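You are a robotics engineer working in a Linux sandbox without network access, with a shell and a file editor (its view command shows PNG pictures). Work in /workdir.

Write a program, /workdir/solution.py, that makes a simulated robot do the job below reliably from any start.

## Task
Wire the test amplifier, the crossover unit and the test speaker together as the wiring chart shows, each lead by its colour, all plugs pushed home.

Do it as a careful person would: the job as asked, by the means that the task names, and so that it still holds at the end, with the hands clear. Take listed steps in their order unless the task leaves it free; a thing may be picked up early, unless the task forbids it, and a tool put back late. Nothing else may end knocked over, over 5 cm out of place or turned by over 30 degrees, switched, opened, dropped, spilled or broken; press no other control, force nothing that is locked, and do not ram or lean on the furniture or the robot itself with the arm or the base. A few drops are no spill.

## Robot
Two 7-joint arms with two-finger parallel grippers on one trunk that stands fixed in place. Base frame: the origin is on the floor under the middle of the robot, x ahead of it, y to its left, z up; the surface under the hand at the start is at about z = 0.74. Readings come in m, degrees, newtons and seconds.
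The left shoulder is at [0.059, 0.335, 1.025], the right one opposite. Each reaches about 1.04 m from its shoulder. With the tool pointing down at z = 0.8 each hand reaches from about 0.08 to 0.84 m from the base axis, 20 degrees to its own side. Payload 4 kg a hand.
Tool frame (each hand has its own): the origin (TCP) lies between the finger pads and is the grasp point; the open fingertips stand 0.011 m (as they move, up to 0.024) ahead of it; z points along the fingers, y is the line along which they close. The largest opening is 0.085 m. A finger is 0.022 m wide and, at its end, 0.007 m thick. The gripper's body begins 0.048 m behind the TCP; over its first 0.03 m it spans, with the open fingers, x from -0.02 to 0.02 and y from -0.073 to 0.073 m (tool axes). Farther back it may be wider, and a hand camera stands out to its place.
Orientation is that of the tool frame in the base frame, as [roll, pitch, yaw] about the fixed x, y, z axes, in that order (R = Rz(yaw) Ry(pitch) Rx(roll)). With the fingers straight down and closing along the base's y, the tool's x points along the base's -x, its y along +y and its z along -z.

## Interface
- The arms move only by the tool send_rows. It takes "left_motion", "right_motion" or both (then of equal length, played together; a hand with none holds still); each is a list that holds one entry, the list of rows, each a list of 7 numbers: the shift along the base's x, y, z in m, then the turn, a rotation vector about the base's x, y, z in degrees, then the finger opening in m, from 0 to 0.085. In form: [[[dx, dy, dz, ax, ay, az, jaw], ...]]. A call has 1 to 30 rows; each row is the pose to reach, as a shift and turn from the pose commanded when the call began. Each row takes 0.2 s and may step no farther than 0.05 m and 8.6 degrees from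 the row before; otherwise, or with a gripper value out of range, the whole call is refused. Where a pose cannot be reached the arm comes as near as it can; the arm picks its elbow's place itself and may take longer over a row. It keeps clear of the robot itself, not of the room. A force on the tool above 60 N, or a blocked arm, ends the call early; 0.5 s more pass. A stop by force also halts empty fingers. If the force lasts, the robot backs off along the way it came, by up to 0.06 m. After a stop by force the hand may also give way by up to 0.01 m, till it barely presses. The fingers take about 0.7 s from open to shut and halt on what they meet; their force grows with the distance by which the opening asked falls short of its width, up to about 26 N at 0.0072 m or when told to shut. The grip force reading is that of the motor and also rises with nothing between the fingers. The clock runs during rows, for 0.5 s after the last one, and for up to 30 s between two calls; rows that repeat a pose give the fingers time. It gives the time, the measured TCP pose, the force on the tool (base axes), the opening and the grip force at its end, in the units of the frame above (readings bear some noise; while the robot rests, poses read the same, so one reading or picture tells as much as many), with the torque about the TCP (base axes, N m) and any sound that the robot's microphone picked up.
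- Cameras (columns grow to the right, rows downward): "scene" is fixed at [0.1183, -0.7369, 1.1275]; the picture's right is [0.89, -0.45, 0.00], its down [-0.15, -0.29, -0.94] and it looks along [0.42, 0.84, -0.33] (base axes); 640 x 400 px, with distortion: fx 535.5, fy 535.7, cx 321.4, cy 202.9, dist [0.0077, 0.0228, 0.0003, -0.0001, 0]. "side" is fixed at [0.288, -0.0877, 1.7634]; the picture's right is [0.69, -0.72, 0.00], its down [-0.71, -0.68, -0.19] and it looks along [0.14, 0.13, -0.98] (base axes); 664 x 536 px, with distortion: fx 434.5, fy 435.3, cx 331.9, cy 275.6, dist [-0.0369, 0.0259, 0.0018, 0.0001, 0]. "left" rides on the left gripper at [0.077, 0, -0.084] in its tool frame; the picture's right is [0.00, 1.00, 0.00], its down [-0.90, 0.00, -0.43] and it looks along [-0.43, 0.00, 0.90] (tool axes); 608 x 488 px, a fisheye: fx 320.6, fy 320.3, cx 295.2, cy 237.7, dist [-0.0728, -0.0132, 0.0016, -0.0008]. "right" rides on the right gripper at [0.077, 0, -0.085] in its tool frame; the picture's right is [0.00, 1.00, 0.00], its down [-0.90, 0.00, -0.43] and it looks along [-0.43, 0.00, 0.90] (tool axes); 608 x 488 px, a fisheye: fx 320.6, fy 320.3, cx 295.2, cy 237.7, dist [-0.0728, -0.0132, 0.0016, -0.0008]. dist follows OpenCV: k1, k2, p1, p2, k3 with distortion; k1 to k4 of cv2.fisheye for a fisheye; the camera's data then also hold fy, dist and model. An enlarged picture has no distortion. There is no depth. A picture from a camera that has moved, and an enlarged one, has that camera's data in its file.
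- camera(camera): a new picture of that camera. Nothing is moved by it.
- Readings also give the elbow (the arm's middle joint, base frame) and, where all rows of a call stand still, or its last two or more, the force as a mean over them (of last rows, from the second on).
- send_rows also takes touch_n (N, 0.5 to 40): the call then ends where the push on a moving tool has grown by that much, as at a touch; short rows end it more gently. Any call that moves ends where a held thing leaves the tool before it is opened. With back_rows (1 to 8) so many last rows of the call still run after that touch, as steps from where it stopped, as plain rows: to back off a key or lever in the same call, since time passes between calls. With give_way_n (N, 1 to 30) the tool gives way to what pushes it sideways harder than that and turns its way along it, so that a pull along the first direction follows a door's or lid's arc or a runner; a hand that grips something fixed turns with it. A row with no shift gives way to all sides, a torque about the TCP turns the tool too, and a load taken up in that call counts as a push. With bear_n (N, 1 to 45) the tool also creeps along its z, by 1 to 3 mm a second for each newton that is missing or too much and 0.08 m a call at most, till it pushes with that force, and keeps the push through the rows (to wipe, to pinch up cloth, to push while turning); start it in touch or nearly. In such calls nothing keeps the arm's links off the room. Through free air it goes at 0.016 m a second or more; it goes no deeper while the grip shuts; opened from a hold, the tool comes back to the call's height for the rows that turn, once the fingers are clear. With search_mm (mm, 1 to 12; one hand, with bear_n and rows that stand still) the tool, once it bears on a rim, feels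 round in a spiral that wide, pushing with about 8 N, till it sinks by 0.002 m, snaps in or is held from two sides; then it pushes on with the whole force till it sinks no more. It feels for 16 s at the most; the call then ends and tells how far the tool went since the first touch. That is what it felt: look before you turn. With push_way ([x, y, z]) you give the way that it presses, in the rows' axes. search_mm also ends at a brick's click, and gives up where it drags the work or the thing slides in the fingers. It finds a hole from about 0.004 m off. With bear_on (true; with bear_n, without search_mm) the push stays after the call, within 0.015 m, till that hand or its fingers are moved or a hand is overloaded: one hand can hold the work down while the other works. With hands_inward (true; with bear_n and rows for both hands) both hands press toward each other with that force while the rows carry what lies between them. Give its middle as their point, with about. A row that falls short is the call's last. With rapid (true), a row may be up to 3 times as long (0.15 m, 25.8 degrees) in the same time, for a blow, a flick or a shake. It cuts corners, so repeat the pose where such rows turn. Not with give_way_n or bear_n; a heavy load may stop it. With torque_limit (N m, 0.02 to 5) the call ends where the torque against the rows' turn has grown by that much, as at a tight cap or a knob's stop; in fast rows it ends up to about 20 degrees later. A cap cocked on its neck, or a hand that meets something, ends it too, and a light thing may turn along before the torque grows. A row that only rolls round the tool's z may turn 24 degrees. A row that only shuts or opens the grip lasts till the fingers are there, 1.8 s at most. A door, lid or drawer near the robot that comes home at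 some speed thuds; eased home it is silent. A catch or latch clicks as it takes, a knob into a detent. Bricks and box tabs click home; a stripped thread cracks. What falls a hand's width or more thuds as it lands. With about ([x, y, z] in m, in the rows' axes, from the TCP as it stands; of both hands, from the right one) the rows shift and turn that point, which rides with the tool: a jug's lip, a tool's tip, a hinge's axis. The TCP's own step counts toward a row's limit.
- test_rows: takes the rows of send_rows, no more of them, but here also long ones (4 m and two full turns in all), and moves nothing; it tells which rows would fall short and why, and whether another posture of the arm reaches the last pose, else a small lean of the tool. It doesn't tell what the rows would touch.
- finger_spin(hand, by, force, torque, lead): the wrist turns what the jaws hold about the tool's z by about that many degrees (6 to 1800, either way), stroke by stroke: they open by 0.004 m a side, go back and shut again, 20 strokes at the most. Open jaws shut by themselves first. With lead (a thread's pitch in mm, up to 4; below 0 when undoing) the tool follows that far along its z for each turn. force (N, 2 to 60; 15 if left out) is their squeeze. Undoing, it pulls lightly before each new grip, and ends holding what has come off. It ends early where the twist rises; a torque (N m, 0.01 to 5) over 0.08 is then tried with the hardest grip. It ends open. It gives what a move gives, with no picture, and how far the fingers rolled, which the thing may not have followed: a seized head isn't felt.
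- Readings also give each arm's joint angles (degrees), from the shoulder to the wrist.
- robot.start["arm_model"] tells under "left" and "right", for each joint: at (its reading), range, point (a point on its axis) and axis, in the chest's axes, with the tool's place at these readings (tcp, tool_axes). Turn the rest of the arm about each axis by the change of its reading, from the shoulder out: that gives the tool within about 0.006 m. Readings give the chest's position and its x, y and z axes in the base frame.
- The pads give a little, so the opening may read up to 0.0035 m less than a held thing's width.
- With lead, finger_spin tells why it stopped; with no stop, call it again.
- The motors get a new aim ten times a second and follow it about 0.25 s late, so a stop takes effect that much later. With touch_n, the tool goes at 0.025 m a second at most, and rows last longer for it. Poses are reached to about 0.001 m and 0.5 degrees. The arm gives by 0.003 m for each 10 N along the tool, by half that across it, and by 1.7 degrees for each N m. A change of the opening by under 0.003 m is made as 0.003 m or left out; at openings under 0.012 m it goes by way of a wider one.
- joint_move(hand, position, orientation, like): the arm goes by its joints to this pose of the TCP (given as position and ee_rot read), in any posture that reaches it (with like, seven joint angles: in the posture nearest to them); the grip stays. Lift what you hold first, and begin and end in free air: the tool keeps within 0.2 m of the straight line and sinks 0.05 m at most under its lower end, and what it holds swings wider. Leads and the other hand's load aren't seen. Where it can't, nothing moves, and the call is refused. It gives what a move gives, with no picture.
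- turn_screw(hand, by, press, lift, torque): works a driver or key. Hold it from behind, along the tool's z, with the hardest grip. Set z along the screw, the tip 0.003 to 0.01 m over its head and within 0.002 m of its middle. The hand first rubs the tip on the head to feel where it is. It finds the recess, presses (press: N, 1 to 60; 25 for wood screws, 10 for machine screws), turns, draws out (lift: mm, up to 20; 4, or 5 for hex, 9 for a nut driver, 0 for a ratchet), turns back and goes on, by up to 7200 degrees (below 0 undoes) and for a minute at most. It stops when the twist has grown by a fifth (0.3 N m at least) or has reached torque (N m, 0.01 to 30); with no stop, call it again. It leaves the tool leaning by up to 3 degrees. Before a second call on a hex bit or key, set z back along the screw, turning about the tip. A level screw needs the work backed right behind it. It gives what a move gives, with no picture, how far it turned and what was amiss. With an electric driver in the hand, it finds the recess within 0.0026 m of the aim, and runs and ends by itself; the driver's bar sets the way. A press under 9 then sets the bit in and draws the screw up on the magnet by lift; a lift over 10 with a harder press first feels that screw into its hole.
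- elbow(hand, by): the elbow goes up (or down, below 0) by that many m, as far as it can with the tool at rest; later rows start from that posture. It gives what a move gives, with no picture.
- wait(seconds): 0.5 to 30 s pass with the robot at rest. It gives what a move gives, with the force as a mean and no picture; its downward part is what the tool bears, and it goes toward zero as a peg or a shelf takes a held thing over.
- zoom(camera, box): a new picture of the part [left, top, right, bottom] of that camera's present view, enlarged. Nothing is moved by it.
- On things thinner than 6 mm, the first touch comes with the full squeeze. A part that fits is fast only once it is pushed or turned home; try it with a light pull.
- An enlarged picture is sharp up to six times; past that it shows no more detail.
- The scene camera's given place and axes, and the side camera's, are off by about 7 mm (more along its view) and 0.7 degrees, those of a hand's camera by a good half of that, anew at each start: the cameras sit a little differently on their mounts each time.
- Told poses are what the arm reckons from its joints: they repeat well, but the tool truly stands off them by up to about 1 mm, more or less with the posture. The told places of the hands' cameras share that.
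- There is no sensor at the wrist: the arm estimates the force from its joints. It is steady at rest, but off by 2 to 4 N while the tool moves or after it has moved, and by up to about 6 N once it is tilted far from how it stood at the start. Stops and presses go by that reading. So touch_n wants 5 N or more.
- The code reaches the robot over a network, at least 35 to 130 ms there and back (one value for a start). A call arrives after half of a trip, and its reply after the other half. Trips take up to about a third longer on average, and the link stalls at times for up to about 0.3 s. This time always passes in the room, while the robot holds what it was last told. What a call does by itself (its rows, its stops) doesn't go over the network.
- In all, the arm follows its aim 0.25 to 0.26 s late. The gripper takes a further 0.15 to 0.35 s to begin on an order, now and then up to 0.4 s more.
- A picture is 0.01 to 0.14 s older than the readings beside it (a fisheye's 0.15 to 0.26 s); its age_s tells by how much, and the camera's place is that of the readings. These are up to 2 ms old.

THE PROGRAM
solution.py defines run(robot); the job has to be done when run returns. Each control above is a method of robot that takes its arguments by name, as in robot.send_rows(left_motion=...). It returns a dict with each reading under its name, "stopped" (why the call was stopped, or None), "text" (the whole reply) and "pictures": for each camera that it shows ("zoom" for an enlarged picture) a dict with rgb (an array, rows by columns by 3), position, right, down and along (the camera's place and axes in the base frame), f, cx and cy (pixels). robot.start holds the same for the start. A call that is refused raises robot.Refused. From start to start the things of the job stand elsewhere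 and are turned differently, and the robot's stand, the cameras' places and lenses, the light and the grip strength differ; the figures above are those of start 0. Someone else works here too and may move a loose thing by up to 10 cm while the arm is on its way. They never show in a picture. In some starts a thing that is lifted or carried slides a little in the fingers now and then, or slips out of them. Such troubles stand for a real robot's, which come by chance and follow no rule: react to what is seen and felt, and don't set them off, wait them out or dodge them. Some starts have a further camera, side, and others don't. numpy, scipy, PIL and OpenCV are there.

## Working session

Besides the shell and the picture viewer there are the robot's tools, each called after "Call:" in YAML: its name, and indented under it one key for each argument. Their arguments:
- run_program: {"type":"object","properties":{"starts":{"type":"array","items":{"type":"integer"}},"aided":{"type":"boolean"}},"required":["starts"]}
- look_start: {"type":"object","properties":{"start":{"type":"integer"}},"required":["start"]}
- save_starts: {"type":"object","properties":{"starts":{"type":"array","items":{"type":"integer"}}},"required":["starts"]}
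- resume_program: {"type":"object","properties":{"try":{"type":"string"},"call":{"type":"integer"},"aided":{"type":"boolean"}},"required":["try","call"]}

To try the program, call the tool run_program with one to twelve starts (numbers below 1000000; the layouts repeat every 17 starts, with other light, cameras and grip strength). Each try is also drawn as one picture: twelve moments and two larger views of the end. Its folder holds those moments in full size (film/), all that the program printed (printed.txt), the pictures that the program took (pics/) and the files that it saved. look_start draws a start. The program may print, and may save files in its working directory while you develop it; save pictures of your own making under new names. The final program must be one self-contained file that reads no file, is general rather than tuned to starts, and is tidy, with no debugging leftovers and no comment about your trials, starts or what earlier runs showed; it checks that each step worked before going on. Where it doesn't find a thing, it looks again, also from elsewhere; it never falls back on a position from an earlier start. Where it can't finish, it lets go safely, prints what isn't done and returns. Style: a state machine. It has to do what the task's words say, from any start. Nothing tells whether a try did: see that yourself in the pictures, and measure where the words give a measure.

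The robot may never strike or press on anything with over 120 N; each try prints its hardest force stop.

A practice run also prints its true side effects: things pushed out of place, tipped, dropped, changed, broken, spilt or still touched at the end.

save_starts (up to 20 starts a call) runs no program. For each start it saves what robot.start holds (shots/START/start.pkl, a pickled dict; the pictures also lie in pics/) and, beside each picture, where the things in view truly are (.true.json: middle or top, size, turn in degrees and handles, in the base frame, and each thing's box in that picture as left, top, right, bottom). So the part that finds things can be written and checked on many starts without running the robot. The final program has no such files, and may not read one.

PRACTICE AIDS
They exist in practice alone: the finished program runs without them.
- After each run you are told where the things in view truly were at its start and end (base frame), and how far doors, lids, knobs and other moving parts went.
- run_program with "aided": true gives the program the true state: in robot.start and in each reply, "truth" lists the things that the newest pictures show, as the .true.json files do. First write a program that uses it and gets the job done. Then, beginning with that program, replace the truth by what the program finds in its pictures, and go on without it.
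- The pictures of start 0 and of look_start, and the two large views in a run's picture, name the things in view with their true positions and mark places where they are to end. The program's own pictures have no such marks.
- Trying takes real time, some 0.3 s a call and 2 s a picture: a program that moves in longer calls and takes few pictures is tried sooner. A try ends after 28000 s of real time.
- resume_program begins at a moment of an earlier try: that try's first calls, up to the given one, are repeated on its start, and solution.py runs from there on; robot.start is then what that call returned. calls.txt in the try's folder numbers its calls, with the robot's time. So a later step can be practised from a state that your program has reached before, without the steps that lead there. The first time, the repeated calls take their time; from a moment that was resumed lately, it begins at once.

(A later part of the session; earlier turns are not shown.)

```bash
cd /workdir && cat src/p5_plan.py
```

```text
# ---------------------------------------------------------------------------------------------------
# Planning
# ---------------------------------------------------------------------------------------------------

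COLOUR_OF = {socket: colour for colour, sockets in CHART.items() for socket in sockets}
GRIP_DEPTH = 0.0205     # of the plug's axis ahead of the tool point

LOW, HIGH = 0.0004, 0.0048      # of the fingertips over the bench; a high grip passes over cords that lie there

# Where along a plug to grip it, and how wide to open the fingers for that; each with its cost.
GRIP_OFFSETS = {-0.002: 0.0, -0.006: 0.4, 0.001: 0.6, -0.009: 1.0}
OPENINGS = {0.030: 0.0, 0.024: 0.3, 0.020: 1.0}


class Rig:
    """The three units and the plugs that are seated in them."""

    def __init__(self):
        self.units, self.seated = {}, set()

    def unit(self, socket):
        return self.units[socket[0]]

    def place(self, socket):
        return self.unit(socket).socket(socket[1])

    def plug_at_home(self, socket):
        box = self.unit(socket)
        plug = level_plug(COLOUR_OF[socket], self.place(socket) + (PIN_DEPTH - PLUG_TIP) * box.inward, box.yaw)
        return replace(plug, pin_shows=False)

    def open_sockets(self, colour):
        """From left to right."""
        return sorted((s for s in CHART[colour] if s not in self.seated), key=lambda s: -self.place(s)[1])

    def seated_plugs(self, colour=None):
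        return [self.plug_at_home(socket) for socket in self.seated if colour in (None, COLOUR_OF[socket])]

    def middle(self):
        return np.mean([box.middle for box in self.units.values()], axis=0)

    def front(self):
        return min(box.corners()[:, 0].min() for box in self.units.values())

    def blocks(self):
        return [box.corners() for box in self.units.values()] + [b for plug in self.seated_plugs() for b in plug.blocks()]

    def clearance(self, points):
        gaps = [box.distance(points).min() for box in self.units.values()]
        axes = [plug.centre + s * plug.along for plug in self.seated_plugs() for s in np.linspace(-0.03, 0.012, 8)]
        if axes:
            gaps.append(cKDTree(axes).query(points, distance_upper_bound=0.05)[0].min() - PLUG_RADIUS)
        return min(gaps)

    def hand_clearance(self, pose):
        """The least room round the hand as it comes down to this pose."""
        points = np.vstack([skin(corners) for corners in pose.blocks()])
        return min(self.clearance(points + height * UP) for height in (0.0, 0.015, 0.03))


def cord_between(a, b):
    """Roughly where a lead runs with its plugs placed like this."""
    t = np.linspace(0, 1, 60)[:, None]
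    for handle in np.arange(0.02, 0.3, 0.01):
        curve = ((1 - t) ** 3 * a.tail + 3 * t * (1 - t) ** 2 * (a.tail - handle * a.along)
                 + 3 * t ** 2 * (1 - t) * (b.tail - handle * b.along) + t ** 3 * b.tail)
        if np.linalg.norm(np.diff(curve, axis=0), axis=1).sum() > CORD_LENGTH:
            break
    return np.vstack([a.centre, curve, b.centre])


@dataclass(eq=False)
class LoosePlug:
    """A plug on the bench, its half of the cord, and the colours that lie on that."""
    plug: Plug
    cord: np.ndarray
    under: set


def order_costs(rig, leads):
    """For each pair of loose leads, how much it hinders the second if the first is wired before it.

    A wired lead's cord may come to lie on the other's plugs; and on its way it drags along a lead that lies on it.
    """
    costs = {}
    for first, second in itertools.permutations(leads, 2):
        wired = cord_between(*(rig.plug_at_home(socket) for socket in CHART[first]))
        gaps = [np.linalg.norm((wired - loose.plug.centre)[:, :2], axis=1).min() for loose in leads[second]]
        costs[first, second] = 0.08 * np.exp(-(np.array(gaps) / 0.03) ** 2).sum()
        cords = [np.vstack([loose.cord for loose in leads[colour]]) for colour in (first, second)]
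        if cKDTree(cords[0]).query(cords[1])[0].min() < 0.006:
            on_top = (any(first in loose.under for loose in leads[second])
                      and not any(second in loose.under for loose in leads[first]))
            way = abs(wired[:, 1].mean() - cords[0][:, 1].mean())
            costs[first, second] += (1 if on_top else 4) * (way + 0.03)
            dbg("  touching", first, second, on_top, round(way, 3))  # dev
    return costs


def rank_moves(rig, found):
    """(cost, plug, socket, the lead's other plug if that is loose) for every loose plug.

    A lead that is begun is finished first; the others come in the order that hinders least. Of a lead's two
    plugs, the one whose way leads away from the other goes first: the cords are stiff, and in a narrow loop one
    plug would shove the other against the panels.
    """
    leads = {colour: loose for colour, loose in found.items() if len(loose) == 2}
    costs = order_costs(rig, leads)
    orders = {order: sum(costs[pair] for pair in itertools.combinations(order, 2))
              for order in itertools.permutations(leads)}
    dbg("  order", min(orders, key=orders.get), round(min(orders.values()), 3))  # dev
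    moves = []
    for colour, loose in found.items():
        sockets, plugs = rig.open_sockets(colour), sorted((one.plug for one in loose), key=lambda p: -p.centre[1])
        if colour in leads:
            waiting = min(cost for order, cost in orders.items() if order[0] == colour) - min(orders.values())
            away = [side * (rig.place(socket)[1] - plug.centre[1] - 0.2 * twin.along[1])
                    for side, socket, plug, twin in zip((1, -1), sockets, plugs, plugs[::-1])]
            moves += [(waiting + min(3 * (max(away) - a), 0.6), plug, socket, twin)
                      for a, plug, socket, twin in zip(away, plugs, sockets, plugs[::-1])]
        elif plugs:
            socket = min(sockets, key=lambda s: abs(rig.place(s)[1] - plugs[0].centre[1]))
            moves.append((-0.2 if len(sockets) == 1 else 0.7, plugs[0], socket, None))
    return moves


@dataclass(frozen=True)
class Hold:
    """A way of gripping a plug to push it home."""
    offset: float           # along the plug
    opening: float
    aside: float = 0.0
    floor: float = LOW

    def pose(self, plug, hand):
        tilt = (TILT if self.floor == LOW else TILT - 5) + pitch_of(plug.along)
        lowest = FINGER_TIP * np.cos(np.radians(tilt)) + FINGER_WIDTH / 2 * abs(np.sin(np.radians(tilt)))
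        position = plug.points([self.offset, self.aside, 0]) - GRIP_DEPTH * tool_axes(tilt, plug.yaw)[:, 2]
        position[2] = max(position[2], BENCH_Z + lowest + self.floor)
        return Pose(position, tilt, hand.facing(plug.yaw), self.opening)


@dataclass(frozen=True, eq=False)
class Tow:
    """Where to take hold of a lead, how far to shut the fingers, and the path that draws its plug into the open."""
    start: Pose
    shut_to: float
    path: list


class Surroundings:
    """What lies on the bench round a plug and its cord."""

    def __init__(self, bench, plug, rig, other_plugs):
        self.bench, self.plug, self.rig = bench, plug, rig
        self.cord = bench.follow_cord(plug)
        cells = bench.grid[..., :2]
        along, across = np.moveaxis((cells - plug.centre[:2]) @ turn([0, 0, plug.yaw])[:2, :2], -1, 0)
        own = self.outline(plug, 0.002) | (cKDTree(self.cord[:, :2]).query(cells, distance_upper_bound=0.01)[0] < 0.0052)
        layers = {colour: layer > (0.9 if colour == "black" else 0.5) for colour, layer in bench.colours.items()}
        taken = (bench.gold > 0.6) & ~own
        for colour, layer in layers.items():
            taken |= layer & ~(own & (colour in (plug.colour, "black", "yellow")))
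        solid = cv2.morphologyEx(taken.astype(np.uint8), cv2.MORPH_OPEN, (ring_kernel(0, 0.005, bench.cell, 5) > 0).astype(np.uint8)) > 0
        for other in other_plugs:
            solid |= self.outline(other, 0.0)
        self.things, self.solids = cells[taken | solid], cells[solid]
        foreign = np.any([layer for colour, layer in layers.items() if colour != plug.colour], axis=0)
        over = self.outline(plug, -0.002) & (along < PLUG_FRONT - 0.002) & foreign & (bench.colours[plug.colour] < 0.4)
        flanks = [along[layers[plug.colour] & ~own & ~solid & (np.abs(along) < 0.025) & (np.abs(side * across - 0.0105) < 0.0015)]
                  for side in (1, -1)]
        self.crossings = along[over] if over.sum() > 8 else np.zeros(0)
        if min(map(len, flanks)) > 5:
            self.crossings = np.append(self.crossings, np.linspace(flanks[0].mean(), flanks[1].mean(), 30))
        if len(self.crossings): dbg("  crossings", len(self.crossings), self.crossings.min().round(3), self.crossings.max().round(3))  # dev

    def outline(self, plug, margin):
        """The map's cells that a plug takes up."""
        along, across = np.moveaxis((self.bench.grid - plug.centre)[..., :2] @ turn([0, 0, plug.yaw])[:2, :2], -1, 0)
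        stations = [PLUG_TAIL, PLUG_REAR - 0.003, PLUG_REAR, PLUG_FRONT + margin, PLUG_FRONT + margin + 0.001, PLUG_TIP + margin]
        radii = np.array([0.0035, 0.005, PLUG_RADIUS, PLUG_RADIUS, 0.0025, 0.0025]) + margin
        return np.abs(across) < np.interp(along, stations, radii, left=0, right=0)

    @staticmethod
    def area(cells, centre, yaw, rear, front, half_width):
        """Square millimetres of these cells in a rectangle."""
        along, across = ((cells - centre[:2]) @ turn([0, 0, yaw])[:2, :2]).T
        return int(np.sum((along > rear) & (along < front) & (np.abs(across) < half_width)))

    def crowding(self, offset, centre, yaw, opening, floor):
        """Infinite where the fingers would come down on something, or round another cord as well."""
        in_the_way = self.things if floor == LOW else self.solids
        if (self.area(in_the_way, centre, yaw, -0.009, 0.010, opening / 2 + 0.005) > 6
                or np.sum(np.abs(self.crossings - offset) < 0.012) > 3):
            return np.inf
        cost = (self.area(in_the_way, centre, yaw, -0.014, 0.015, opening / 2 + 0.0105) / 20
                + self.area(in_the_way, centre, yaw, -0.025, 0.015, opening / 2 + 0.017) / 200)
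        if floor == HIGH:
            between = self.area(self.things, centre, yaw, -0.014, 0.012, opening / 2 + 0.001)
            cost += (1.5 + between / (4 if len(self.crossings) else 30)
                     + self.area(self.things, centre, yaw, -0.014, 0.012, opening / 2 + 0.008) / 100)
        return cost

    def pin_covered(self):
        return self.area(self.things, self.plug.centre, self.plug.yaw, PLUG_FRONT - 0.003, PLUG_TIP + 0.003, 0.009) > 15

    def best_hold(self, hand):
        plug = self.plug
        holds = [(cost + extra + 200 * abs(aside) + self.crowding(offset, plug.points([offset, aside, 0]), plug.yaw, opening, floor),
                  Hold(offset, opening, aside, floor))
                 for offset, cost in GRIP_OFFSETS.items() for opening, extra in OPENINGS.items() for floor in (LOW, HIGH)
                 for aside in (0.0, opening / 2 - 0.009, 0.009 - opening / 2)]
        for cost, hold in sorted(holds, key=lambda h: h[0]):
            if cost < 9 and self.rig.hand_clearance(hold.pose(plug, hand)) > 0.002:
                dbg("  hold", hold, round(cost, 2))  # dev
                return hold
        return None

    def tows(self, hand, avoid):
        """Ways to draw the plug out, the best first, but not from the places to `avoid`.

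        The plug is pinched wherever there is room. Failing that, the fingers go round its cord, without squeezing it.
        """
        plug, bench, cord = self.plug, self.bench, self.cord
        on_cord = bench.at(bench.colours[plug.colour], cord[None])[0] > 0.4
        places = [(plug.centre + s * plug.along, plug.along, s) for s in (-0.002, -0.01, 0.007, -0.018, 0.016, -0.025)]
        places += [(bench.view.on_plane(bench.view.project(cord[k]), (BENCH_Z + CORD_RADIUS) * UP, UP),
                    unit(cord[k - 2] - cord[k + 2]), PLUG_TAIL - 0.005 * k)
                   for k in range(2, 20) if on_cord[k - 2:k + 3].all()]
        grips = []
        for place, ahead, s in places:
            pinch = s > PLUG_TAIL - 0.005
            if any(np.linalg.norm((place - p)[:2]) < (0.006 if pinch else 0.015) for p in avoid):
                continue
            for opening, floor, askew, flip in itertools.product(OPENINGS, (LOW, HIGH) if pinch else (LOW,),
                                                                 (0,) if s > -0.02 else (0, -30, 30), (0, 180)):
                start = Pose(np.append(place[:2], BENCH_Z + FINGER_TIP + floor), 0.0,
                             hand.facing(yaw_of(ahead) + askew + flip), opening)
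                cost = (OPENINGS[opening] + 40 * abs(s) + 5 * (not pinch) + abs(askew) / 30 + abs(start.yaw) / 200
                        + self.crowding(s, place, yaw_of(ahead) + askew, opening, floor))
                if cost < np.inf and hand.strain(start) < 0.2:
                    grips.append((cost, start, heading(yaw_of(ahead)), s, pinch))
        for cost, start, ahead, s, pinch in sorted(grips, key=lambda g: g[0]):
            path = self.rig.hand_clearance(start) > 0.002 and self.tow_path(hand, start, ahead, s, pinch)
            if path:
                dbg("  tow", round(cost, 2), round(s, 3), start, path[-1])  # dev
                yield Tow(start, 0.0 if pinch else 0.007, path)

    def tow_path(self, hand, start, ahead, offset, pinch):
        """Slide the lead along itself and swing it about a point farther back on its cord, so that it stays put."""
        plug, rig, pivot, paths = self.plug, self.rig, start.position - 0.1 * ahead, []
        for slide, swing in itertools.product((0, -0.03, -0.06, -0.09, 0.03, 0.06) if pinch else (0,), range(-60, 61, 12)):
            slid = start.position + slide * ahead
            end, centre = (pivot + turn([0, 0, swing]) @ (point + slide * ahead - pivot) for point in (start.position, plug.centre))
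            path = [Pose(slid, 0.0, start.yaw), Pose(end, 0.0, start.yaw + swing)]
            yaw, before, distance = wrap(plug.yaw + swing), rig.front() - centre[0], np.linalg.norm(end - start.position)
            taut = any(np.linalg.norm(end - twin.tail) > CORD_LENGTH + offset - 0.05 for twin in rig.seated_plugs(plug.colour))
            if distance > 0.028 and not taut and hand.strain(path[-1]) < 0.2:
                swept = self.area(self.solids, slid, yaw_of(end - slid), 0.0, np.linalg.norm(end - slid), 0.025)
                cost = (self.area(self.things, centre, yaw, -0.025, 0.035, 0.02) + swept
                        + self.area(self.solids, centre, yaw, -0.035, 0.045, 0.032)
                        + 600 * distance + 2 * max(0.0, abs(yaw) - 40)
                        + 8000 * max(0.0, 0.09 - before) + 3000 * max(0.0, before - 0.22))
                paths.append((cost, path))
        return next((path for _, path in sorted(paths, key=lambda p: p[0])[:15]
                     if min(map(rig.hand_clearance, path)) > 0.002), None)
```

```bash
cd /workdir && cat src/p6_job.py
```

```text
# ---------------------------------------------------------------------------------------------------
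# The job
# ---------------------------------------------------------------------------------------------------

CARRY_Z = SOCKET_Z + 0.03       # of a plug's axis: over the seated plugs
CLEAR_Z = 0.89                  # of the tool point: over the units
STANDOFF = 0.022                # from pin to panel, where one picture shows both the pin and the hole
OPEN_SPAN = 0.14                # between a lead's plugs, so that one can go forward without the other
SNAG_FORCE = 9.0                # newtons; a harder pull on a cord would move a unit
MOST_SETBACKS = 12              # for one socket

# Where the hands look for the units: ahead, outward, height, tilt.
SEARCH_POSES = [(0.46, 0.20, 0.93, 25), (0.42, 0.28, 0.97, 20), (0.52, 0.15, 0.95, 22), (0.38, 0.18, 0.95, 25)]
# Where the cameras look for plugs: before the panels, outward from their middle.
OVERVIEWS = [(0.11, 0.17), (0.20, 0.15), (0.08, 0.28), (0.22, 0.30)]


class Job:
    """The state machine: each state does one step, checks it, and returns the next state."""

    def __init__(self, robot):
        self.hands = [Hand(robot, "left"), Hand(robot, "right")]
        self.rig = Rig()
        self.setbacks = dict.fromkeys(COLOUR_OF, 0)
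        self.doubtful_looks = 0
        self.loose, self.phantoms, self.bad_grips, self.bad_hands = [], [], [], []
        self.hand = self.socket = self.plug = self.twin = None
        self.top_sight = self.around = self.hold = self.tow = None
        self.held = self.hole = self.sight_line = None

    def run(self):
        state = self.get_ready
        while state:
            dbg("STATE", state.__name__, self.socket)  # dev
            state = state()

    def setback(self, what, state):
        self.setbacks[self.socket] += 1
        print(f"{COLOUR_OF[self.socket].capitalize()} lead, {' '.join(self.socket)}: {what}.")
        dbg("  SETBACK", what)  # dev
        return state

    def wanted(self):
        return [s for s in COLOUR_OF if s not in self.rig.seated and self.setbacks[s] < MOST_SETBACKS]

    # -- finding things ---------------------------------------------------------------------------

    def get_ready(self):
        for hand in self.hands:
            hand.take_posture(hand.rest_pose())
        return self.survey

    def survey(self):
        """Find the sockets, and with them how the cameras sit on the hands."""
        for ahead, outward, height, tilt in SEARCH_POSES:
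            looks = self.look_for_rings({hand: Pose(np.array([ahead, hand.outward * outward, height]), tilt, 0.0)
                                         for hand in self.hands})
            units = match_units(np.vstack([view.on_plane(rings, SOCKET_Z * UP, UP) for _, view, rings in looks]))
            if len(units) == len(PANELS):
                break
        else:
            print("The units were not found.")
            return self.finish
        self.rig.units = units
        middle, box = self.rig.middle(), units["crossover"]
        for distance, tilt, yaw in ((0.22, 25, 30), (0.26, 6, 0)):
            poses = {}
            for hand in self.hands:
                way = box.yaw - hand.outward * yaw
                place = middle + hand.outward * 0.17 * box.left - distance * heading(way, tilt - 70)
                poses[hand] = hand.pose_with_camera_at(place, tilt, way)
            looks += self.look_for_rings(poses)
        mounts = {hand.side: hand.mount for hand in self.hands}
        for tolerance in (0.022, 0.008):
            sightings = [(hand.side, view.picture, label_rings(View(view.picture, mounts[hand.side]), rings, units, tolerance))
                         for hand, view, rings in looks]
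            units, mounts, miss = adjust(units, sightings, mounts)
        dbg("  adjust", round(miss, 2), [len(s[2]) for s in sightings], [(m * [1e3, 1e3, 1e3, 1, 1, 1]).round(1) for m in mounts.values()], [(u.middle.round(4), round(float(u.yaw), 1)) for u in units.values()])  # dev
        self.rig.units = units
        for hand in self.hands:
            hand.mount = mounts[hand.side]
        return self.choose

    def look_for_rings(self, poses):
        drive_both(poses)
        views = {hand: hand.look() for hand in poses}
        return [(hand, view, find_rings(view)) for hand, view in views.items()]

    def hiding(self):
        return self.rig.blocks() + [corners for hand in self.hands for corners in hand.aim.blocks()[:-1]]

    def choose(self):
        """Look over the bench and pick the next plug."""
        wanted = self.wanted()
        if not wanted:
            return self.verify
        before, outward = OVERVIEWS[self.doubtful_looks % len(OVERVIEWS)]
        places = {hand: self.rig.middle() + [-before, hand.outward * outward, 0.27] for hand in self.hands}
        drive_both({hand: hand.pose_looking_down_from(place) for hand, place in places.items()})
        maps = [BenchMap(hand.look(), place, (0.22, 0.33), self.hiding()) for hand, place in places.items()]
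        found = {colour: self.find_loose(maps, colour) for colour in CHART if self.rig.open_sockets(colour)}
        self.loose = [one.plug for loose in found.values() for one in loose]
        moves = [(cost + 0.1 * self.setbacks[socket] + 3 * max(0.0, 0.8 - plug.quality), plug, socket, twin)
                 for cost, plug, socket, twin in rank_moves(self.rig, found) if socket in wanted]
        for cost, plug, socket, _ in moves: dbg("  move", round(cost, 3), plug.colour, plug.centre.round(3), round(plug.yaw), round(plug.quality, 2), socket)  # dev
        if moves:
            _, self.plug, self.socket, self.twin = min(moves, key=lambda move: move[0])
            if self.plug.quality > 0.75 - 0.1 * self.doubtful_looks:
                return self.inspect
        self.doubtful_looks += 1
        if self.doubtful_looks % len(OVERVIEWS):
            return self.choose
        for self.socket in wanted:
            self.setbacks[self.socket] += 2
            self.setback("the plug is not found", None)
        return self.verify

    def find_loose(self, maps, colour):
        """The best seen plugs of a colour, as many as it has open sockets."""
        seen_in = {replace(plug, quality=plug.quality - 0.15 * sum(overlap(plug, p) for p in self.phantoms)): bench
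                   for bench in maps for plug in bench.plugs(colour)}
        cords = {plug: seen_in[plug].follow_cord(plug) for plug in distinct(seen_in)[:len(self.rig.open_sockets(colour))]}
        return [LoosePlug(plug, cord, seen_in[plug].lying_on(cord, colour)) for plug, cord in cords.items()]

    def take_turn(self, plugs, place):
        """Choose the hand for these plugs and look down from `place` with it; the other one goes out of its way."""
        def effort(hand):
            return (sum(hand.strain(Hold(0.0, 0.0).pose(plug, hand)) - 0.1 * hand.outward * plug.centre[1] for plug in plugs)
                    + 0.1 * self.bad_hands.count(hand))

        self.hand, idle = sorted(self.hands, key=effort)
        outward = max(0.3, 0.35 + max(idle.outward * plug.centre[1] for plug in plugs))
        drive_both({self.hand: self.hand.pose_looking_down_from(place), idle: idle.rest_pose(outward)})

    def inspect(self):
        """Look at the plug from straight above and see where the fingers can go."""
        plug, home = self.plug, self.rig.plug_at_home(self.socket)
        self.take_turn([plug, home], plug.centre - 0.01 * plug.along + 0.25 * UP)
        hand, middle = self.hand, plug.centre - 0.045 * plug.along
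        view = hand.zoom(middle + block((-0.11, 0.11), (-0.11, 0.11), (0,)))
        bench = BenchMap(view, middle, (0.14, 0.14), self.hiding())
        self.top_sight = Sight(view, plug.colour)
        guesses = [plug] + [p for p in bench.plug_guesses(plug.colour) if np.linalg.norm(p.centre - plug.centre) < 0.02]
        seen = max((fit_plug([self.top_sight], guess, [0.003, 0.003, 0.001, 6, 1, 1]) for guess in guesses),
                   key=lambda p: p.quality)
        dbg("  top", hand.side, seen.centre.round(4), round(seen.yaw, 1), round(pitch_of(seen.along), 1), round(seen.quality, 2))  # dev
        hidden = self.rig.clearance(plug.centre[None] + (SOCKET_Z - BENCH_Z - PLUG_RADIUS) * UP) < 0.025
        if seen.quality < 0.45 and not hidden:
            self.phantoms.append(plug)
            return self.setback("the plug is not where it was seen", self.choose)
        self.plug = seen if seen.quality > 0.45 else plug
        others = [other for other in self.loose if other is not plug and not overlap(other, self.plug)]
        self.around = Surroundings(bench, self.plug, self.rig, others)
        dev_map(self.around)  # dev
        self.hold = self.around.best_hold(hand)
        if self.hold and seen.quality > 0.6 and all(np.linalg.norm((seen.centre - p)[:2]) > 0.004 for p in self.bad_grips):
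            if hand.can_follow(*self.way_down(self.hold.pose(seen, hand)), self.hold.pose(home, hand)):
                return self.grasp
            self.bad_hands.append(hand)
        tows = itertools.islice(self.around.tows(hand, self.bad_grips), 4)
        self.tow = next((tow for tow in tows if hand.can_follow(*self.way_down(tow.start), *tow.path)), None)
        if self.tow:
            return self.setback("the plug has to be drawn into the open", self.draw_out)
        self.bad_hands.append(hand)
        return self.setback("there is no room for the fingers", self.choose)

    # -- handling a plug --------------------------------------------------------------------------

    @staticmethod
    def way_down(pose):
        hover = pose.shifted(0.04 * UP)
        return hover.shifted(max(0.0, CLEAR_Z - hover.position[2]) * UP), hover, pose

    def go_over(self, pose):
        return self.hand.go(*self.way_down(pose)[:2], hold=2)

    def go_down(self, pose):
        """True unless the fingers meet something on the way that is higher than a cord on the bench."""
        hand = self.hand
        hand.go(pose.shifted(0.025 * UP))
        hand.go(pose, step=0.005, touch_n=7)
        highest = max(pose.position[2], BENCH_Z + FINGER_TIP + HIGH) + 0.002
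        return np.linalg.norm((hand.position - pose.position)[:2]) < 0.002 and hand.position[2] < highest

    def draw_out(self):
        """Take the lead where there is room and draw its plug into the open."""
        hand, tow = self.hand, self.tow
        self.bad_grips.append(tow.start.position)
        if not self.go_over(tow.start) or not self.go_down(tow.start):
            return self.withdraw
        hand.go(replace(hand.aim, opening=tow.shut_to), pressing=True)
        if tow.shut_to or 0.004 < hand.width < 0.0165:
            lift = 0.0 if tow.shut_to else 0.005
            path = [replace(pose, opening=tow.shut_to).shifted(lift * UP) for pose in (tow.start, *tow.path)]
            if not hand.go(*path, step=0.01, touch_n=SNAG_FORCE):
                hand.go(hand.aim.towards(path[0], 0.3), step=0.01)
            hand.go(hand.aim.shifted(-lift * UP), step=0.005, touch_n=7)
        return self.withdraw

    def grasp(self):
        """Check the plug's place from just above it, go down round it and shut the fingers."""
        hand = self.hand
        if not self.go_over(self.hold.pose(self.plug, self.hand)):
            self.bad_hands.append(hand)
            return self.setback("the hand did not get over the plug", self.withdraw)
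        sight = Sight(hand.zoom(self.plug.points(block((-0.035, 0.045), (-0.02, 0.02), (0,)))), self.plug.colour)
        plug = best_fit([self.top_sight, sight], level_plug(self.plug.colour, self.plug.centre, self.plug.yaw),
                        [0.002, 0.002, 0.003, 3, 5, 15], [np.zeros(6), [0, 0, 0.004, 0, 0, 20]])
        dbg("  hover", plug.centre.round(4), round(plug.yaw, 1), round(pitch_of(plug.along), 1), round(plug.roll), round(plug.quality, 2))  # dev
        if plug.quality < 0.3:
            return self.setback("the plug has moved", self.withdraw)
        if plug.centre[2] < BENCH_Z + PLUG_RADIUS + 0.0012 and abs(pitch_of(plug.along)) < 2.5:
            plug = replace(level_plug(plug.colour, [*plug.centre[:2], BENCH_Z + PLUG_RADIUS], plug.yaw), roll=plug.roll)
        self.plug = plug
        if self.close_on_plug():
            return self.carry
        self.bad_grips.append(plug.centre)
        return self.withdraw

    def close_on_plug(self):
        """Go down and grip; self.held is then the plug in the tool's frame."""
        hand = self.hand
        if not self.go_down(self.hold.pose(self.plug, self.hand)):
            return self.setback("the fingers met something", False)
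        hand.go(replace(hand.aim, opening=0.0), pressing=True)
        if not self.gripping():
            return self.setback("the fingers did not close on the plug", False)
        held = self.plug.relative_to(hand.position, hand.axes)
        along, left = unit(held.along * [1, 0, 1]), np.array([0.0, 1.0, 0.0])
        self.held = replace(held, centre=held.centre * [1, 0, 1], axes=np.array([along, left, np.cross(along, left)]).T)
        return True

    def gripping(self):
        return 0.0105 < self.hand.width < 0.0165

    def pose_for(self, tip, yaw):
        """The hand's pose that puts the held plug's tip there, level and pointing that way."""
        aim = self.hand.aim
        along = aim.axes @ self.held.along
        tilt, yaw = float(np.clip(aim.tilt - pitch_of(along), 7, 30)), yaw + wrap(aim.yaw - yaw_of(along))
        return Pose(tip - tool_axes(tilt, yaw) @ self.held.tip, tilt, yaw, 0.0)

    def held_tip(self):
        return self.hand.position + self.hand.axes @ self.held.tip

    def put_down(self):
        """Lay the held plug down again about where it lay before."""
        hand = self.hand
        tip = np.array([min(self.plug.tip[0], self.rig.front() - 0.06), self.plug.tip[1], BENCH_Z + PLUG_RADIUS])
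        pose = self.pose_for(tip, np.clip(self.plug.yaw, -40, 40))
        raised = hand.aim.shifted(max(0.0, CARRY_Z - self.held_tip()[2]) * UP - 0.02 * heading(hand.aim.yaw))
        hand.go(raised, pose.shifted((CARRY_Z - tip[2]) * UP), pose.shifted(0.02 * UP), step=0.02)
        hand.go(pose, step=0.005, touch_n=6)
        return self.withdraw

    def let_go(self):
        """Open the fingers a little and go straight up; give way to a cord that has caught on a finger."""
        hand = self.hand
        hand.go(replace(hand.aim, opening=max(hand.aim.opening, 0.024)), pressing=True)
        for _ in range(5):
            clear = hand.aim.shifted(0.03 * UP - 0.03 * np.tan(np.radians(hand.aim.tilt) / 2) * heading(hand.aim.yaw))
            if hand.go(clear, clear.shifted(max(0.0, CLEAR_Z - clear.position[2]) * UP), step=0.02, touch_n=7):
                break
            eased = hand.aim.shifted(0.02 * unit(hand.force * [1, 1, 0] + 1e-6))
            if self.rig.hand_clearance(eased) > 0.002:
                hand.go(eased, step=0.01, touch_n=SNAG_FORCE)
        self.held = None

    def withdraw(self):
        self.let_go()
        return self.choose

    def carry(self):
        """Lift the plug over the others and bring it before its socket."""
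        hand, box, place = self.hand, self.rig.unit(self.socket), self.rig.place(self.socket)
        start = hand.aim.shifted(0.002 * UP)
        slid_out = start.shifted(-0.035 * heading(self.plug.yaw))
        if self.around.pin_covered() and self.rig.hand_clearance(slid_out) > 0.002:
            start = slid_out
        tip = start.position + start.axes @ self.held.tip
        back = np.array([min(0.0, self.rig.front() - 0.04 - tip[0]), 0.0, 0.0])
        path = [start, start.shifted(back + 0.01 * UP), start.shifted(back + (CARRY_Z - tip[2]) * UP)]
        gate = place - 0.045 * box.inward + (CARRY_Z - SOCKET_Z) * UP
        if self.twin:
            side = np.sign(self.plug.centre[1] - self.twin.centre[1])
            wide = side * max(side * gate[1], side * self.twin.centre[1] + OPEN_SPAN)
            path += [self.pose_for(np.array([x, wide, CARRY_Z]), box.yaw)
                     for x in (tip[0] + back[0], min(gate[0], self.rig.front() - 0.04))]
        path += [self.pose_for(gate, box.yaw), self.pose_for(place - STANDOFF * box.inward, box.yaw)]
        arrived = hand.go(*path, step=0.02, hold=2, touch_n=SNAG_FORCE)
        if not self.gripping():
            return self.setback("the plug slipped out of the fingers", self.withdraw)
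        if not arrived:
            self.bad_hands.append(hand)
            return self.setback("the hand did not get to the socket", self.put_down)
        return self.take_aim

    def take_aim(self):
        """Measure the plug in the fingers and the hole in one picture, and square the plug up to the panel."""
        hand, box, place = self.hand, self.rig.unit(self.socket), self.rig.place(self.socket)
        for _ in range(4):
            expected = self.held.carried(hand.position, hand.axes)
            view = hand.zoom(np.vstack([expected.tail - 0.01 * UP, place + 0.014 * UP]))
            plug = self.measure_held(Sight(view, expected.colour), expected)
            if plug is None:
                return self.setback("the plug is not seen in the fingers", self.put_down)
            self.held = plug.relative_to(hand.position, hand.axes)
            hole, contrast = hole_centre(view, place, box.left, 0.005)
            dbg("  hole", ((hole - place) * 1e3).round(2), round(contrast, 2))  # dev
            pose = self.pose_for(place - STANDOFF * box.inward, box.yaw)
            if abs(pitch_of(pose.axes @ self.held.along)) > 5:
                return self.setback("the plug has turned in the fingers", self.put_down)
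            if abs(pose.tilt - hand.aim.tilt) < 3 and np.linalg.norm(pose.position - hand.aim.position) < 0.005:
                if contrast < 0.25:
                    return self.setback("the hole is not seen", self.put_down)
                self.sight_line = (hole - view.origin) / ((hole - view.origin) @ box.inward)
                self.hole = hole + 0.5 * (place[2] - hole[2]) / self.sight_line[2] * self.sight_line
                return self.enter
            hand.go(pose, step=0.01, hold=2)
            if not self.gripping():
                return self.setback("the plug slipped out of the fingers", self.withdraw)
        return self.setback("the plug does not keep still in the fingers", self.put_down)

    def measure_held(self, sight, expected):
        plug = fit_plug([sight], expected, [0.0015, 0.001, 0.0006, 2, 1, 10])
        dbg("  held", (expected.axes.T @ (plug.centre - expected.centre) * 1e3).round(2), round(plug.yaw - expected.yaw, 1), round(pitch_of(plug.along), 1), round(plug.roll), round(plug.quality, 2))  # dev
        if plug.quality < 0.7:
            slid = best_fit([sight], expected, [0.006, 0.001, 0.002, 2, 12, 10],
                            [[along, 0, 0, 0, pitch, 0] for along in np.arange(-0.009, 0.01, 0.003) for pitch in (0, -12, 12, -25, 25)])
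            dbg("  slid", (expected.axes.T @ (slid.centre - expected.centre) * 1e3).round(2), round(slid.yaw - expected.yaw, 1), round(pitch_of(slid.along), 1), round(slid.roll), round(slid.quality, 2))  # dev
            if slid.quality > plug.quality + 0.08:
                plug = slid
        return plug if plug.quality > 0.35 else None

    def depth(self):
        """Of the held plug's tip behind the panel."""
        return (self.held_tip() - self.hole) @ self.rig.unit(self.socket).inward

    def line_up(self):
        """Bring the pin just before the hole, making up for what the arm falls short by."""
        hand, box = self.hand, self.rig.unit(self.socket)
        tip = self.hole - 0.003 * box.inward
        hand.go(self.pose_for(tip, box.yaw), step=0.006, hold=1)
        for _ in range(2):
            miss = tip - self.held_tip()
            miss -= (miss @ box.inward) * box.inward
            dbg("  miss", (miss * 1e3).round(2))  # dev
            if np.linalg.norm(miss) < 0.0006:
                break
            hand.go(hand.aim.shifted(0.5 * miss), hold=1)

    def enter(self):
        """Put the pin into the hole. Where it lands on the rim, the touch tells how far off the panel really is."""
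        hand, box = self.hand, self.rig.unit(self.socket)
        for attempt in range(4):
            self.line_up()
            if attempt < 2:
                hand.go(hand.aim.shifted(0.012 * box.inward), step=0.002, hold=1, pressing=True)
            else:
                hand.go(hand.aim, hold=4, pressing=True, bear_n=10, search_mm=3 * (attempt - 1), push_way=box.inward.tolist())
                hand.go(self.pose_for(self.held_tip() + 0.004 * box.inward, box.yaw), step=0.002, hold=1, pressing=True)
            dbg("  depth", round(self.depth() * 1e3, 2))  # dev
            if not self.gripping():
                return self.setback("the plug slipped out of the fingers", self.release)
            if self.depth() > 0.004:
                return self.push
            self.hole = self.hole + self.sight_line * np.clip(self.depth(), -0.004, 0.003)
        hand.go(self.pose_for(self.hole - STANDOFF * box.inward, box.yaw), step=0.006, hold=2)
        return self.setback("the pin did not go in", self.put_down if self.setbacks[self.socket] % 2 else self.take_aim)

    def push(self):
        """Push until the plug snaps home."""
        hand, box = self.hand, self.rig.unit(self.socket)
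        snapped = "snap" in hand.sounds
        for beyond in (0.008, 0.013, 0.018):
            if snapped or hand.force @ box.inward < -32:
                break
            advance = PIN_DEPTH + beyond - self.depth() - (hand.aim.position - hand.position) @ box.inward
            relief = 0.0001 * (hand.force - (hand.force @ box.inward) * box.inward)
            hand.go(hand.aim.shifted(advance * box.inward + relief), step=0.003, hold=1, pressing=True)
            snapped = "snap" in hand.sounds
            dbg("  depth", round(self.depth() * 1e3, 2))  # dev
        hand.go(replace(hand.aim, position=hand.position - 0.0003 * box.inward), step=0.006, pressing=True)
        dbg("  final", snapped, round(self.depth() * 1e3, 2), ((self.held_tip() - self.hole) * 1e3).round(2), ((self.held_tip() - self.rig.place(self.socket)) * 1e3).round(2))  # dev
        if not snapped:
            return self.setback("no snap was heard", self.release)
        farther = np.clip((self.held_tip() - self.rig.place(self.socket)) @ box.inward - PIN_DEPTH, -0.002, 0.002)
        for other in self.rig.units.values():
            other.middle = other.middle + (0.5 if other is box else 0.25) * farther * other.inward
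        self.rig.seated.add(self.socket)
        self.doubtful_looks, self.phantoms, self.bad_grips, self.bad_hands = 0, [], [], []
        return self.withdraw

    def release(self):
        """Let go of a plug that may or may not be in its socket, and go and see."""
        self.rig.seated.add(self.socket)
        self.let_go()
        return self.verify

    # -- checking ---------------------------------------------------------------------------------

    def verify(self):
        """Look at every seated plug: it has to be there, and right up against the panel."""
        for name, box in self.rig.units.items():
            sockets = [s for s in COLOUR_OF if s[0] == name and s in self.rig.seated]
            if not sockets:
                continue
            self.socket, homes = sockets[0], [self.rig.plug_at_home(socket) for socket in sockets]
            middle = np.mean([home.centre for home in homes], axis=0)
            self.take_turn(homes, middle + [-0.08, 0, 0.22])
            view = self.hand.zoom(np.vstack([home.points(block((-0.05, 0.03), (-0.02, 0.02), (0,))) for home in homes]))
            for self.socket, home in zip(sockets, homes):
                self.plug = best_fit([Sight(view, home.colour)], home, [0.006, 0.001, 0.001, 2, 2, 1],
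                                     [[-out, 0, 0, 0, 0, 0] for out in (0.0, 0.004, 0.008, 0.012)])
                out = (home.centre - self.plug.centre) @ box.inward
                contrast = hole_centre(view, self.rig.place(self.socket), box.left, 0.002)[1]
                dbg("  verify", self.socket, round(out * 1e3, 1), round(self.plug.quality, 2), round(contrast, 2))  # dev
                if self.plug.quality < 0.4 and contrast > 0.3:
                    self.rig.seated.remove(self.socket)
                    self.setback("the socket is empty", None)
                elif self.plug.quality >= 0.4 and out > 0.0025:
                    if self.setbacks[self.socket] < MOST_SETBACKS:
                        return self.setback("the plug stands out", self.reseat)
                    self.rig.seated.remove(self.socket)
        return self.choose if self.wanted() else self.finish

    def reseat(self):
        """Grip a plug that is only part way in, to push it home."""
        self.hold, self.hole = Hold(-0.005, 0.026), self.rig.place(self.socket)
        return self.push if self.go_over(self.hold.pose(self.plug, self.hand)) and self.close_on_plug() else self.release

    def finish(self):
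        """Raise both hands clear of the work and tell what is left."""
        drive_both({hand: hand.rest_pose() for hand in self.hands})
        for socket, colour in COLOUR_OF.items():
            if socket not in self.rig.seated:
                print(f"Not done: the {colour} plug is not home in {' '.join(socket)}.")
        if len(self.rig.seated) == len(COLOUR_OF):
            print("All ten plugs are home.")
        return None


def run(robot):
    Job(robot).run()
def dev_map(a, n=[0]):  # dev
    b = a.bench; im = b.view.sample(b.view.rgb, b.grid)[..., ::-1].copy(); im[~b.seen] //= 2  # dev
    k = np.round((a.things - b.corner) / b.cell).astype(int); im2 = im.copy(); im2[k[:, 1], k[:, 0]] = (255, 0, 255); k = np.round((a.solids - b.corner) / b.cell).astype(int); im2[k[:, 1], k[:, 0]] = (128, 0, 128)  # dev
    for p in np.round((np.vstack([a.cord, a.plug.tip, a.plug.centre])[:, :2] - b.corner) / b.cell).astype(int): cv2.circle(im2, (int(p[0]), int(p[1])), 1, (255, 255, 255), -1)  # dev
    n[0] += 1; cv2.imwrite("map%02d.png" % n[0], np.hstack([np.rot90(im[::-1]), np.rot90(im2[::-1])])); dbg("  map", n[0])  # dev
```

Call:
run_program:
  starts: [2,3,22,28,10,29]

```text
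start 2: the program ran to its end; ended at 484 s after 261 calls; force stops 0; side effects: none; picture: runs/012_start2/film.png
truly, at the start (base frame, m): black lead middle [0.44, 0.205, 0.744]; black plug middle [0.552, 0.249, 0.747], turned -87.0 degrees; black plug middle [0.571, 0.206, 0.747], turned -78.0 degrees; red lead middle [0.46, 0.384, 0.743]; red plug middle [0.586, 0.37, 0.747], turned -107.0 degrees; red plug middle [0.572, 0.324, 0.747], turned -107.0 degrees; blue lead middle [0.479, -0.124, 0.745]; blue plug middle [0.594, -0.176, 0.747], turned -125.0 degrees; blue plug middle [0.566, -0.215, 0.747], turned -124.0 degrees; green lead middle [0.471, 0.146, 0.744]; green plug middle [0.596, 0.133, 0.747], turned -111.0 degrees; green plug middle [0.582, 0.083, 0.747], turned -106.0 degrees; yellow lead middle [0.456, -0.117, 0.744]; yellow plug middle [0.557, -0.044, 0.747], turned -67.0 degrees; yellow plug middle [0.58, -0.083, 0.747], turned -68.0 degrees; test speaker middle [0.723, -0.21, 0.786], turned -91.0 degrees
truly, at the end (base frame, m): black lead middle [0.52, 0.189, 0.761]; black plug middle [0.648, 0.253, 0.782], turned -90.0 degrees; black plug middle [0.63, 0.118, 0.782], turned -90.0 degrees; red lead middle [0.52, 0.242, 0.762]; red plug middle [0.649, 0.307, 0.782], turned -90.0 degrees; red plug middle [0.63, 0.166, 0.782], turned -90.0 degrees; blue lead middle [0.536, -0.07, 0.775]; blue plug middle [0.63, 0.058, 0.782], turned -89.0 degrees; blue plug middle [0.637, -0.188, 0.782], turned 91.0 degrees; green lead middle [0.534, -0.095, 0.779]; green plug middle [0.631, 0.01, 0.782], turned -90.0 degrees; green plug middle [0.635, -0.243, 0.782], turned -91.0 degrees; yellow lead middle [0.532, -0.042,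 0.764]; yellow plug middle [0.631, -0.038, 0.782], turned -90.0 degrees; yellow plug middle [0.638, -0.133, 0.782], turned -92.0 degrees; black thumb nut middle [0.4, -0.43, 0.748], turned 90.0 degrees
Blue lead, crossover LOW: the plug has to be drawn into the open.
Blue lead, crossover LOW: the plug has to be drawn into the open.
Blue lead, speaker WOOFER: the plug has to be drawn into the open.
All ten plugs are home.

start 3: the program ran to its end; ended at 428 s after 230 calls; force stops 0; side effects: none; picture: runs/012_start3/film.png
truly, at the start (base frame, m): black lead middle [0.426, 0.058, 0.744]; black plug middle [0.54, 0.092, 0.747], turned -89.0 degrees; black plug middle [0.558, 0.049, 0.747], turned -87.0 degrees; red lead middle [0.346, 0.195, 0.743]; red plug middle [0.473, 0.202, 0.747], turned -98.0 degrees; red plug middle [0.466, 0.155, 0.747], turned -98.0 degrees; blue lead middle [0.392, -0.291, 0.743]; blue plug middle [0.515, -0.261, 0.747], turned -87.0 degrees; blue plug middle [0.517, -0.309, 0.747], turned -87.0 degrees; green lead middle [0.392, 0.014, 0.744]; green plug middle [0.509, -0.038, 0.747], turned -125.0 degrees; green plug middle [0.48, -0.076, 0.747], turned -124.0 degrees; yellow lead middle [0.393, -0.218, 0.743]; yellow plug middle [0.511, -0.171, 0.747], turned -79.0 degrees; yellow plug middle [0.52, -0.219, 0.747], turned -79.0 degrees; test speaker middle [0.685, -0.3, 0.786], turned -90.0 degrees
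truly, at the end (base frame, m): black lead middle [0.504, 0.037, 0.763]; black plug middle [0.591, 0.159, 0.782], turned -91.0 degrees; black plug middle [0.599, 0.019, 0.782], turned -89.0 degrees; red lead middle [0.477, 0.137, 0.762]; red plug middle [0.592, 0.213, 0.782], turned -91.0 degrees; red plug middle [0.599, 0.067, 0.782], turned -90.0 degrees; blue lead middle [0.491, -0.164, 0.764]; blue plug middle [0.598, -0.041, 0.782], turned -89.0 degrees; blue plug middle [0.598, -0.28, 0.782], turned -91.0 degrees; green lead middle [0.52, -0.172, 0.769]; green plug middle [0.599, -0.089, 0.782], turned -90.0 degrees; green plug middle [0.599, -0.334, 0.782], turned -91.0 degrees; yellow lead middle [0.484, -0.165, 0.756]; yellow plug middle [0.599, -0.137, 0.782], turned -90.0 degrees; yellow plug middle [0.599, -0.225, 0.782], turned -90.0 degrees; test speaker middle [0.685, -0.3, 0.786], turned -90.0 degrees
Yellow lead, speaker TWEETER: the plug has to be drawn into the open.
All ten plugs are home.

start 22: the program ran to its end; ended at 420 s after 215 calls; force stops 0; side effects: none; picture: runs/012_start22/film.png
truly, at the start (base frame, m): black lead middle [0.416, 0.001, 0.744]; black plug middle [0.531, 0.07, 0.747], turned -68.0 degrees; black plug middle [0.533, 0.018, 0.747], turned -65.0 degrees; red lead middle [0.371, 0.221, 0.743]; red plug middle [0.497, 0.217, 0.747], turned -103.0 degrees; red plug middle [0.487, 0.17, 0.747], turned -103.0 degrees; blue lead middle [0.424, -0.439, 0.743]; blue plug middle [0.537, -0.381, 0.747], turned -74.0 degrees; blue plug middle [0.551, -0.427, 0.747], turned -74.0 degrees; green lead middle [0.386, -0.067, 0.744]; green plug middle [0.496, -0.03, 0.747], turned -88.0 degrees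; green plug middle [0.521, -0.071, 0.747], turned -85.0 degrees; yellow lead middle [0.43, -0.177, 0.743]; yellow plug middle [0.548, -0.133, 0.747], turned -81.0 degrees; yellow plug middle [0.556, -0.18, 0.747], turned -81.0 degrees; test speaker middle [0.679, -0.351, 0.786], turned -93.0 degrees
truly, at the end (base frame, m): black lead middle [0.471, 0.024, 0.761]; black plug middle [0.583, 0.098, 0.782], turned -85.0 degrees; black plug middle [0.599, -0.031, 0.782], turned -90.0 degrees; red lead middle [0.469, 0.072, 0.762]; red plug middle [0.578, 0.152, 0.782], turned -85.0 degrees; red plug middle [0.598, 0.017, 0.782], turned -90.0 degrees; blue lead middle [0.49, -0.214, 0.782]; blue plug middle [0.599, -0.091, 0.782], turned -90.0 degrees; blue plug middle [0.593, -0.326, 0.782], turned -93.0 degrees; green lead middle [0.49, -0.247, 0.763]; green plug middle [0.599, -0.139, 0.782], turned -90.0 degrees; green plug middle [0.591, -0.381, 0.782], turned -93.0 degrees; yellow lead middle [0.487, -0.226, 0.767]; yellow plug middle [0.599, -0.187, 0.782], turned -90.0 degrees; yellow plug middle [0.596, -0.272, 0.782], turned -93.0 degrees; spike box middle [0.415, 0.46, 0.748], turned -6.0 degrees
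All ten plugs are home.

start 28: the program ran to its end; ended at 571 s after 302 calls; force stops 0; side effects: none; picture: runs/012_start28/film.png
truly, at the start (base frame, m): black lead middle [0.49, 0.206, 0.746]; black plug middle [0.617, 0.231, 0.747], turned -86.0 degrees; black plug middle [0.608, 0.212, 0.747], turned -79.0 degrees; red lead middle [0.447, 0.361, 0.743]; red plug middle [0.574, 0.354, 0.747], turned -104.0 degrees; red plug middle [0.562, 0.307, 0.747], turned -104.0 degrees; blue lead middle [0.438, -0.127, 0.743]; blue plug middle [0.556, -0.081, 0.747], turned -80.0 degrees; blue plug middle [0.565, -0.128, 0.747], turned -80.0 degrees; green lead middle [0.502, 0.177, 0.744]; green plug middle [0.622, 0.138, 0.747], turned -120.0 degrees; green plug middle [0.601, 0.098, 0.747], turned -119.0 degrees; yellow lead middle [0.465, 0.008, 0.743]; yellow plug middle [0.59, 0.024, 0.747], turned -93.0 degrees; yellow plug middle [0.587, -0.023, 0.747], turned -93.0 degrees; black thumb nut middle [0.45, -0.38, 0.748], turned 90.0 degrees
truly, at the end (base frame, m): black lead middle [0.586, 0.185, 0.762]; black plug middle [0.675, 0.301, 0.782], turned -90.0 degrees; black plug middle [0.699, 0.169, 0.782], turned -90.0 degrees; red lead middle [0.569, 0.278, 0.761]; red plug middle [0.675, 0.355, 0.782], turned -90.0 degrees; red plug middle [0.699, 0.217, 0.782], turned -90.0 degrees; blue lead middle [0.588, -0.008, 0.765]; blue plug middle [0.699, 0.109, 0.782], turned -90.0 degrees; blue plug middle [0.696, -0.123, 0.782], turned -92.0 degrees; green lead middle [0.59, -0.056, 0.765]; green plug middle [0.699, 0.061, 0.782], turned -90.0 degrees; green plug middle [0.693, -0.178, 0.782], turned -93.0 degrees; yellow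 lead middle [0.578, -0.031, 0.759]; yellow plug middle [0.699, 0.013, 0.782], turned -90.0 degrees; yellow plug middle [0.698, -0.069, 0.782], turned -92.0 degrees; black thumb nut middle [0.45, -0.38, 0.748], turned 90.0 degrees
Black lead, crossover IN-: the plug has to be drawn into the open.
Blue lead, speaker WOOFER: the plug has moved.
Green lead, crossover COM: the hand did not get to the socket.
Red lead, crossover IN+: the plug stands out.
Red lead, crossover IN+: no snap was heard.
Black lead, crossover IN-: the socket is empty.
All ten plugs are home.

start 10: the program ran to its end; ended at 568 s after 299 calls; force stops 0; side effects: none; picture: runs/012_start10/film.png
truly, at the start (base frame, m): black lead middle [0.393, 0.235, 0.743]; black plug middle [0.519, 0.246, 0.747], turned -97.0 degrees; black plug middle [0.513, 0.198, 0.747], turned -97.0 degrees; red lead middle [0.388, 0.306, 0.743]; red plug middle [0.507, 0.345, 0.747], turned -81.0 degrees; red plug middle [0.515, 0.298, 0.747], turned -81.0 degrees; blue lead middle [0.402, -0.125, 0.743]; blue plug middle [0.522, -0.161, 0.747], turned -121.0 degrees; blue plug middle [0.503, -0.204, 0.747], turned -118.0 degrees; green lead middle [0.401, 0.063, 0.743]; green plug middle [0.513, 0.124, 0.747], turned -73.0 degrees; green plug middle [0.527, 0.078, 0.747], turned -73.0 degrees; yellow lead middle [0.434, -0.033, 0.743]; yellow plug middle [0.559, -0.023, 0.747], turned -96.0 degrees; yellow plug middle [0.555, -0.07, 0.747], turned -99.0 degrees; test amplifier middle [0.685, 0.345, 0.777], turned -90.0 degrees
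truly, at the end (base frame, m): black lead middle [0.48, 0.239, 0.761]; black plug middle [0.599, 0.303, 0.782], turned -90.0 degrees; black plug middle [0.599, 0.169, 0.782], turned -90.0 degrees; red lead middle [0.48, 0.286, 0.761]; red plug middle [0.599, 0.357, 0.782], turned -90.0 degrees; red plug middle [0.599, 0.217, 0.782], turned -90.0 degrees; blue lead middle [0.495, -0.022, 0.774]; blue plug middle [0.599, 0.109, 0.782], turned -90.0 degrees; blue plug middle [0.599, -0.13, 0.782], turned -90.0 degrees; green lead middle [0.492, -0.055, 0.782]; green plug middle [0.599, 0.061, 0.782], turned -89.0 degrees; green plug middle [0.598, -0.185, 0.782], turned -91.0 degrees; yellow lead middle [0.488, -0.042, 0.773]; yellow plug middle [0.599, 0.013, 0.782], turned -90.0 degrees; yellow plug middle [0.599, -0.075, 0.782], turned -90.0 degrees; black thumb nut middle [0.35, -0.38, 0.748], turned 90.0 degrees
Red lead, crossover IN+: no snap was heard.
Red lead, crossover IN+: the plug stands out.
Red lead, amplifier PLUS: the plug has moved.
Black lead, amplifier MINUS: no snap was heard.
Black lead, amplifier MINUS: the plug stands out.
Red lead, crossover IN+: the plug stands out.
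Red lead, crossover IN+: no snap was heard.
Red lead, crossover IN+: the plug stands out.
Red lead, crossover IN+: no snap was heard.
All ten plugs are home.

start 29: the program ran to its end; ended at 427 s after 219 calls; force stops 0; side effects: none; picture: runs/012_start29/film.png
truly, at the start (base frame, m): black lead middle [0.493, 0.234, 0.745]; black plug middle [0.61, 0.247, 0.748], turned 104.0 degrees; black plug middle [0.612, 0.196, 0.747], turned 69.0 degrees; red lead middle [0.529, 0.407, 0.743]; red plug middle [0.655, 0.394, 0.747], turned -107.0 degrees; red plug middle [0.641, 0.348, 0.747], turned -107.0 degrees; blue lead middle [0.498, -0.195, 0.743]; blue plug middle [0.62, -0.184, 0.747], turned -100.0 degrees; blue plug middle [0.624, -0.232, 0.747], turned -95.0 degrees; green lead middle [0.483, 0.136, 0.743]; green plug middle [0.607, 0.117, 0.747], turned -110.0 degrees; green plug middle [0.593, 0.072, 0.747], turned -107.0 degrees; yellow lead middle [0.499, -0.091, 0.745]; yellow plug middle [0.617, -0.074, 0.748], turned 104.0 degrees; yellow plug middle [0.62, -0.119, 0.747], turned 74.0 degrees; test speaker middle [0.784, -0.2, 0.786], turned -89.0 degrees
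truly, at the end (base frame, m): black lead middle [0.579, 0.194, 0.765]; black plug middle [0.698, 0.253, 0.782], turned 90.0 degrees; black plug middle [0.674, 0.122, 0.782], turned 91.0 degrees; red lead middle [0.567, 0.246, 0.762]; red plug middle [0.698, 0.307, 0.782], turned -90.0 degrees; red plug middle [0.673, 0.17, 0.782], turned -89.0 degrees; blue lead middle [0.58, -0.065, 0.766]; blue plug middle [0.675, 0.062, 0.782], turned -89.0 degrees; blue plug middle [0.699, -0.18, 0.782], turned -90.0 degrees; green lead middle [0.582, -0.116, 0.767]; green plug middle [0.676, 0.013, 0.782], turned -89.0 degrees; green plug middle [0.699, -0.235, 0.782], turned -90.0 degrees; yellow lead middle [0.575, -0.088, 0.765]; yellow plug middle [0.677, -0.034, 0.782], turned 91.0 degrees; yellow plug middle [0.698, -0.125, 0.782], turned 90.0 degrees; black thumb nut middle [0.45, -0.43, 0.748], turned 90.0 degrees
All ten plugs are home.
```

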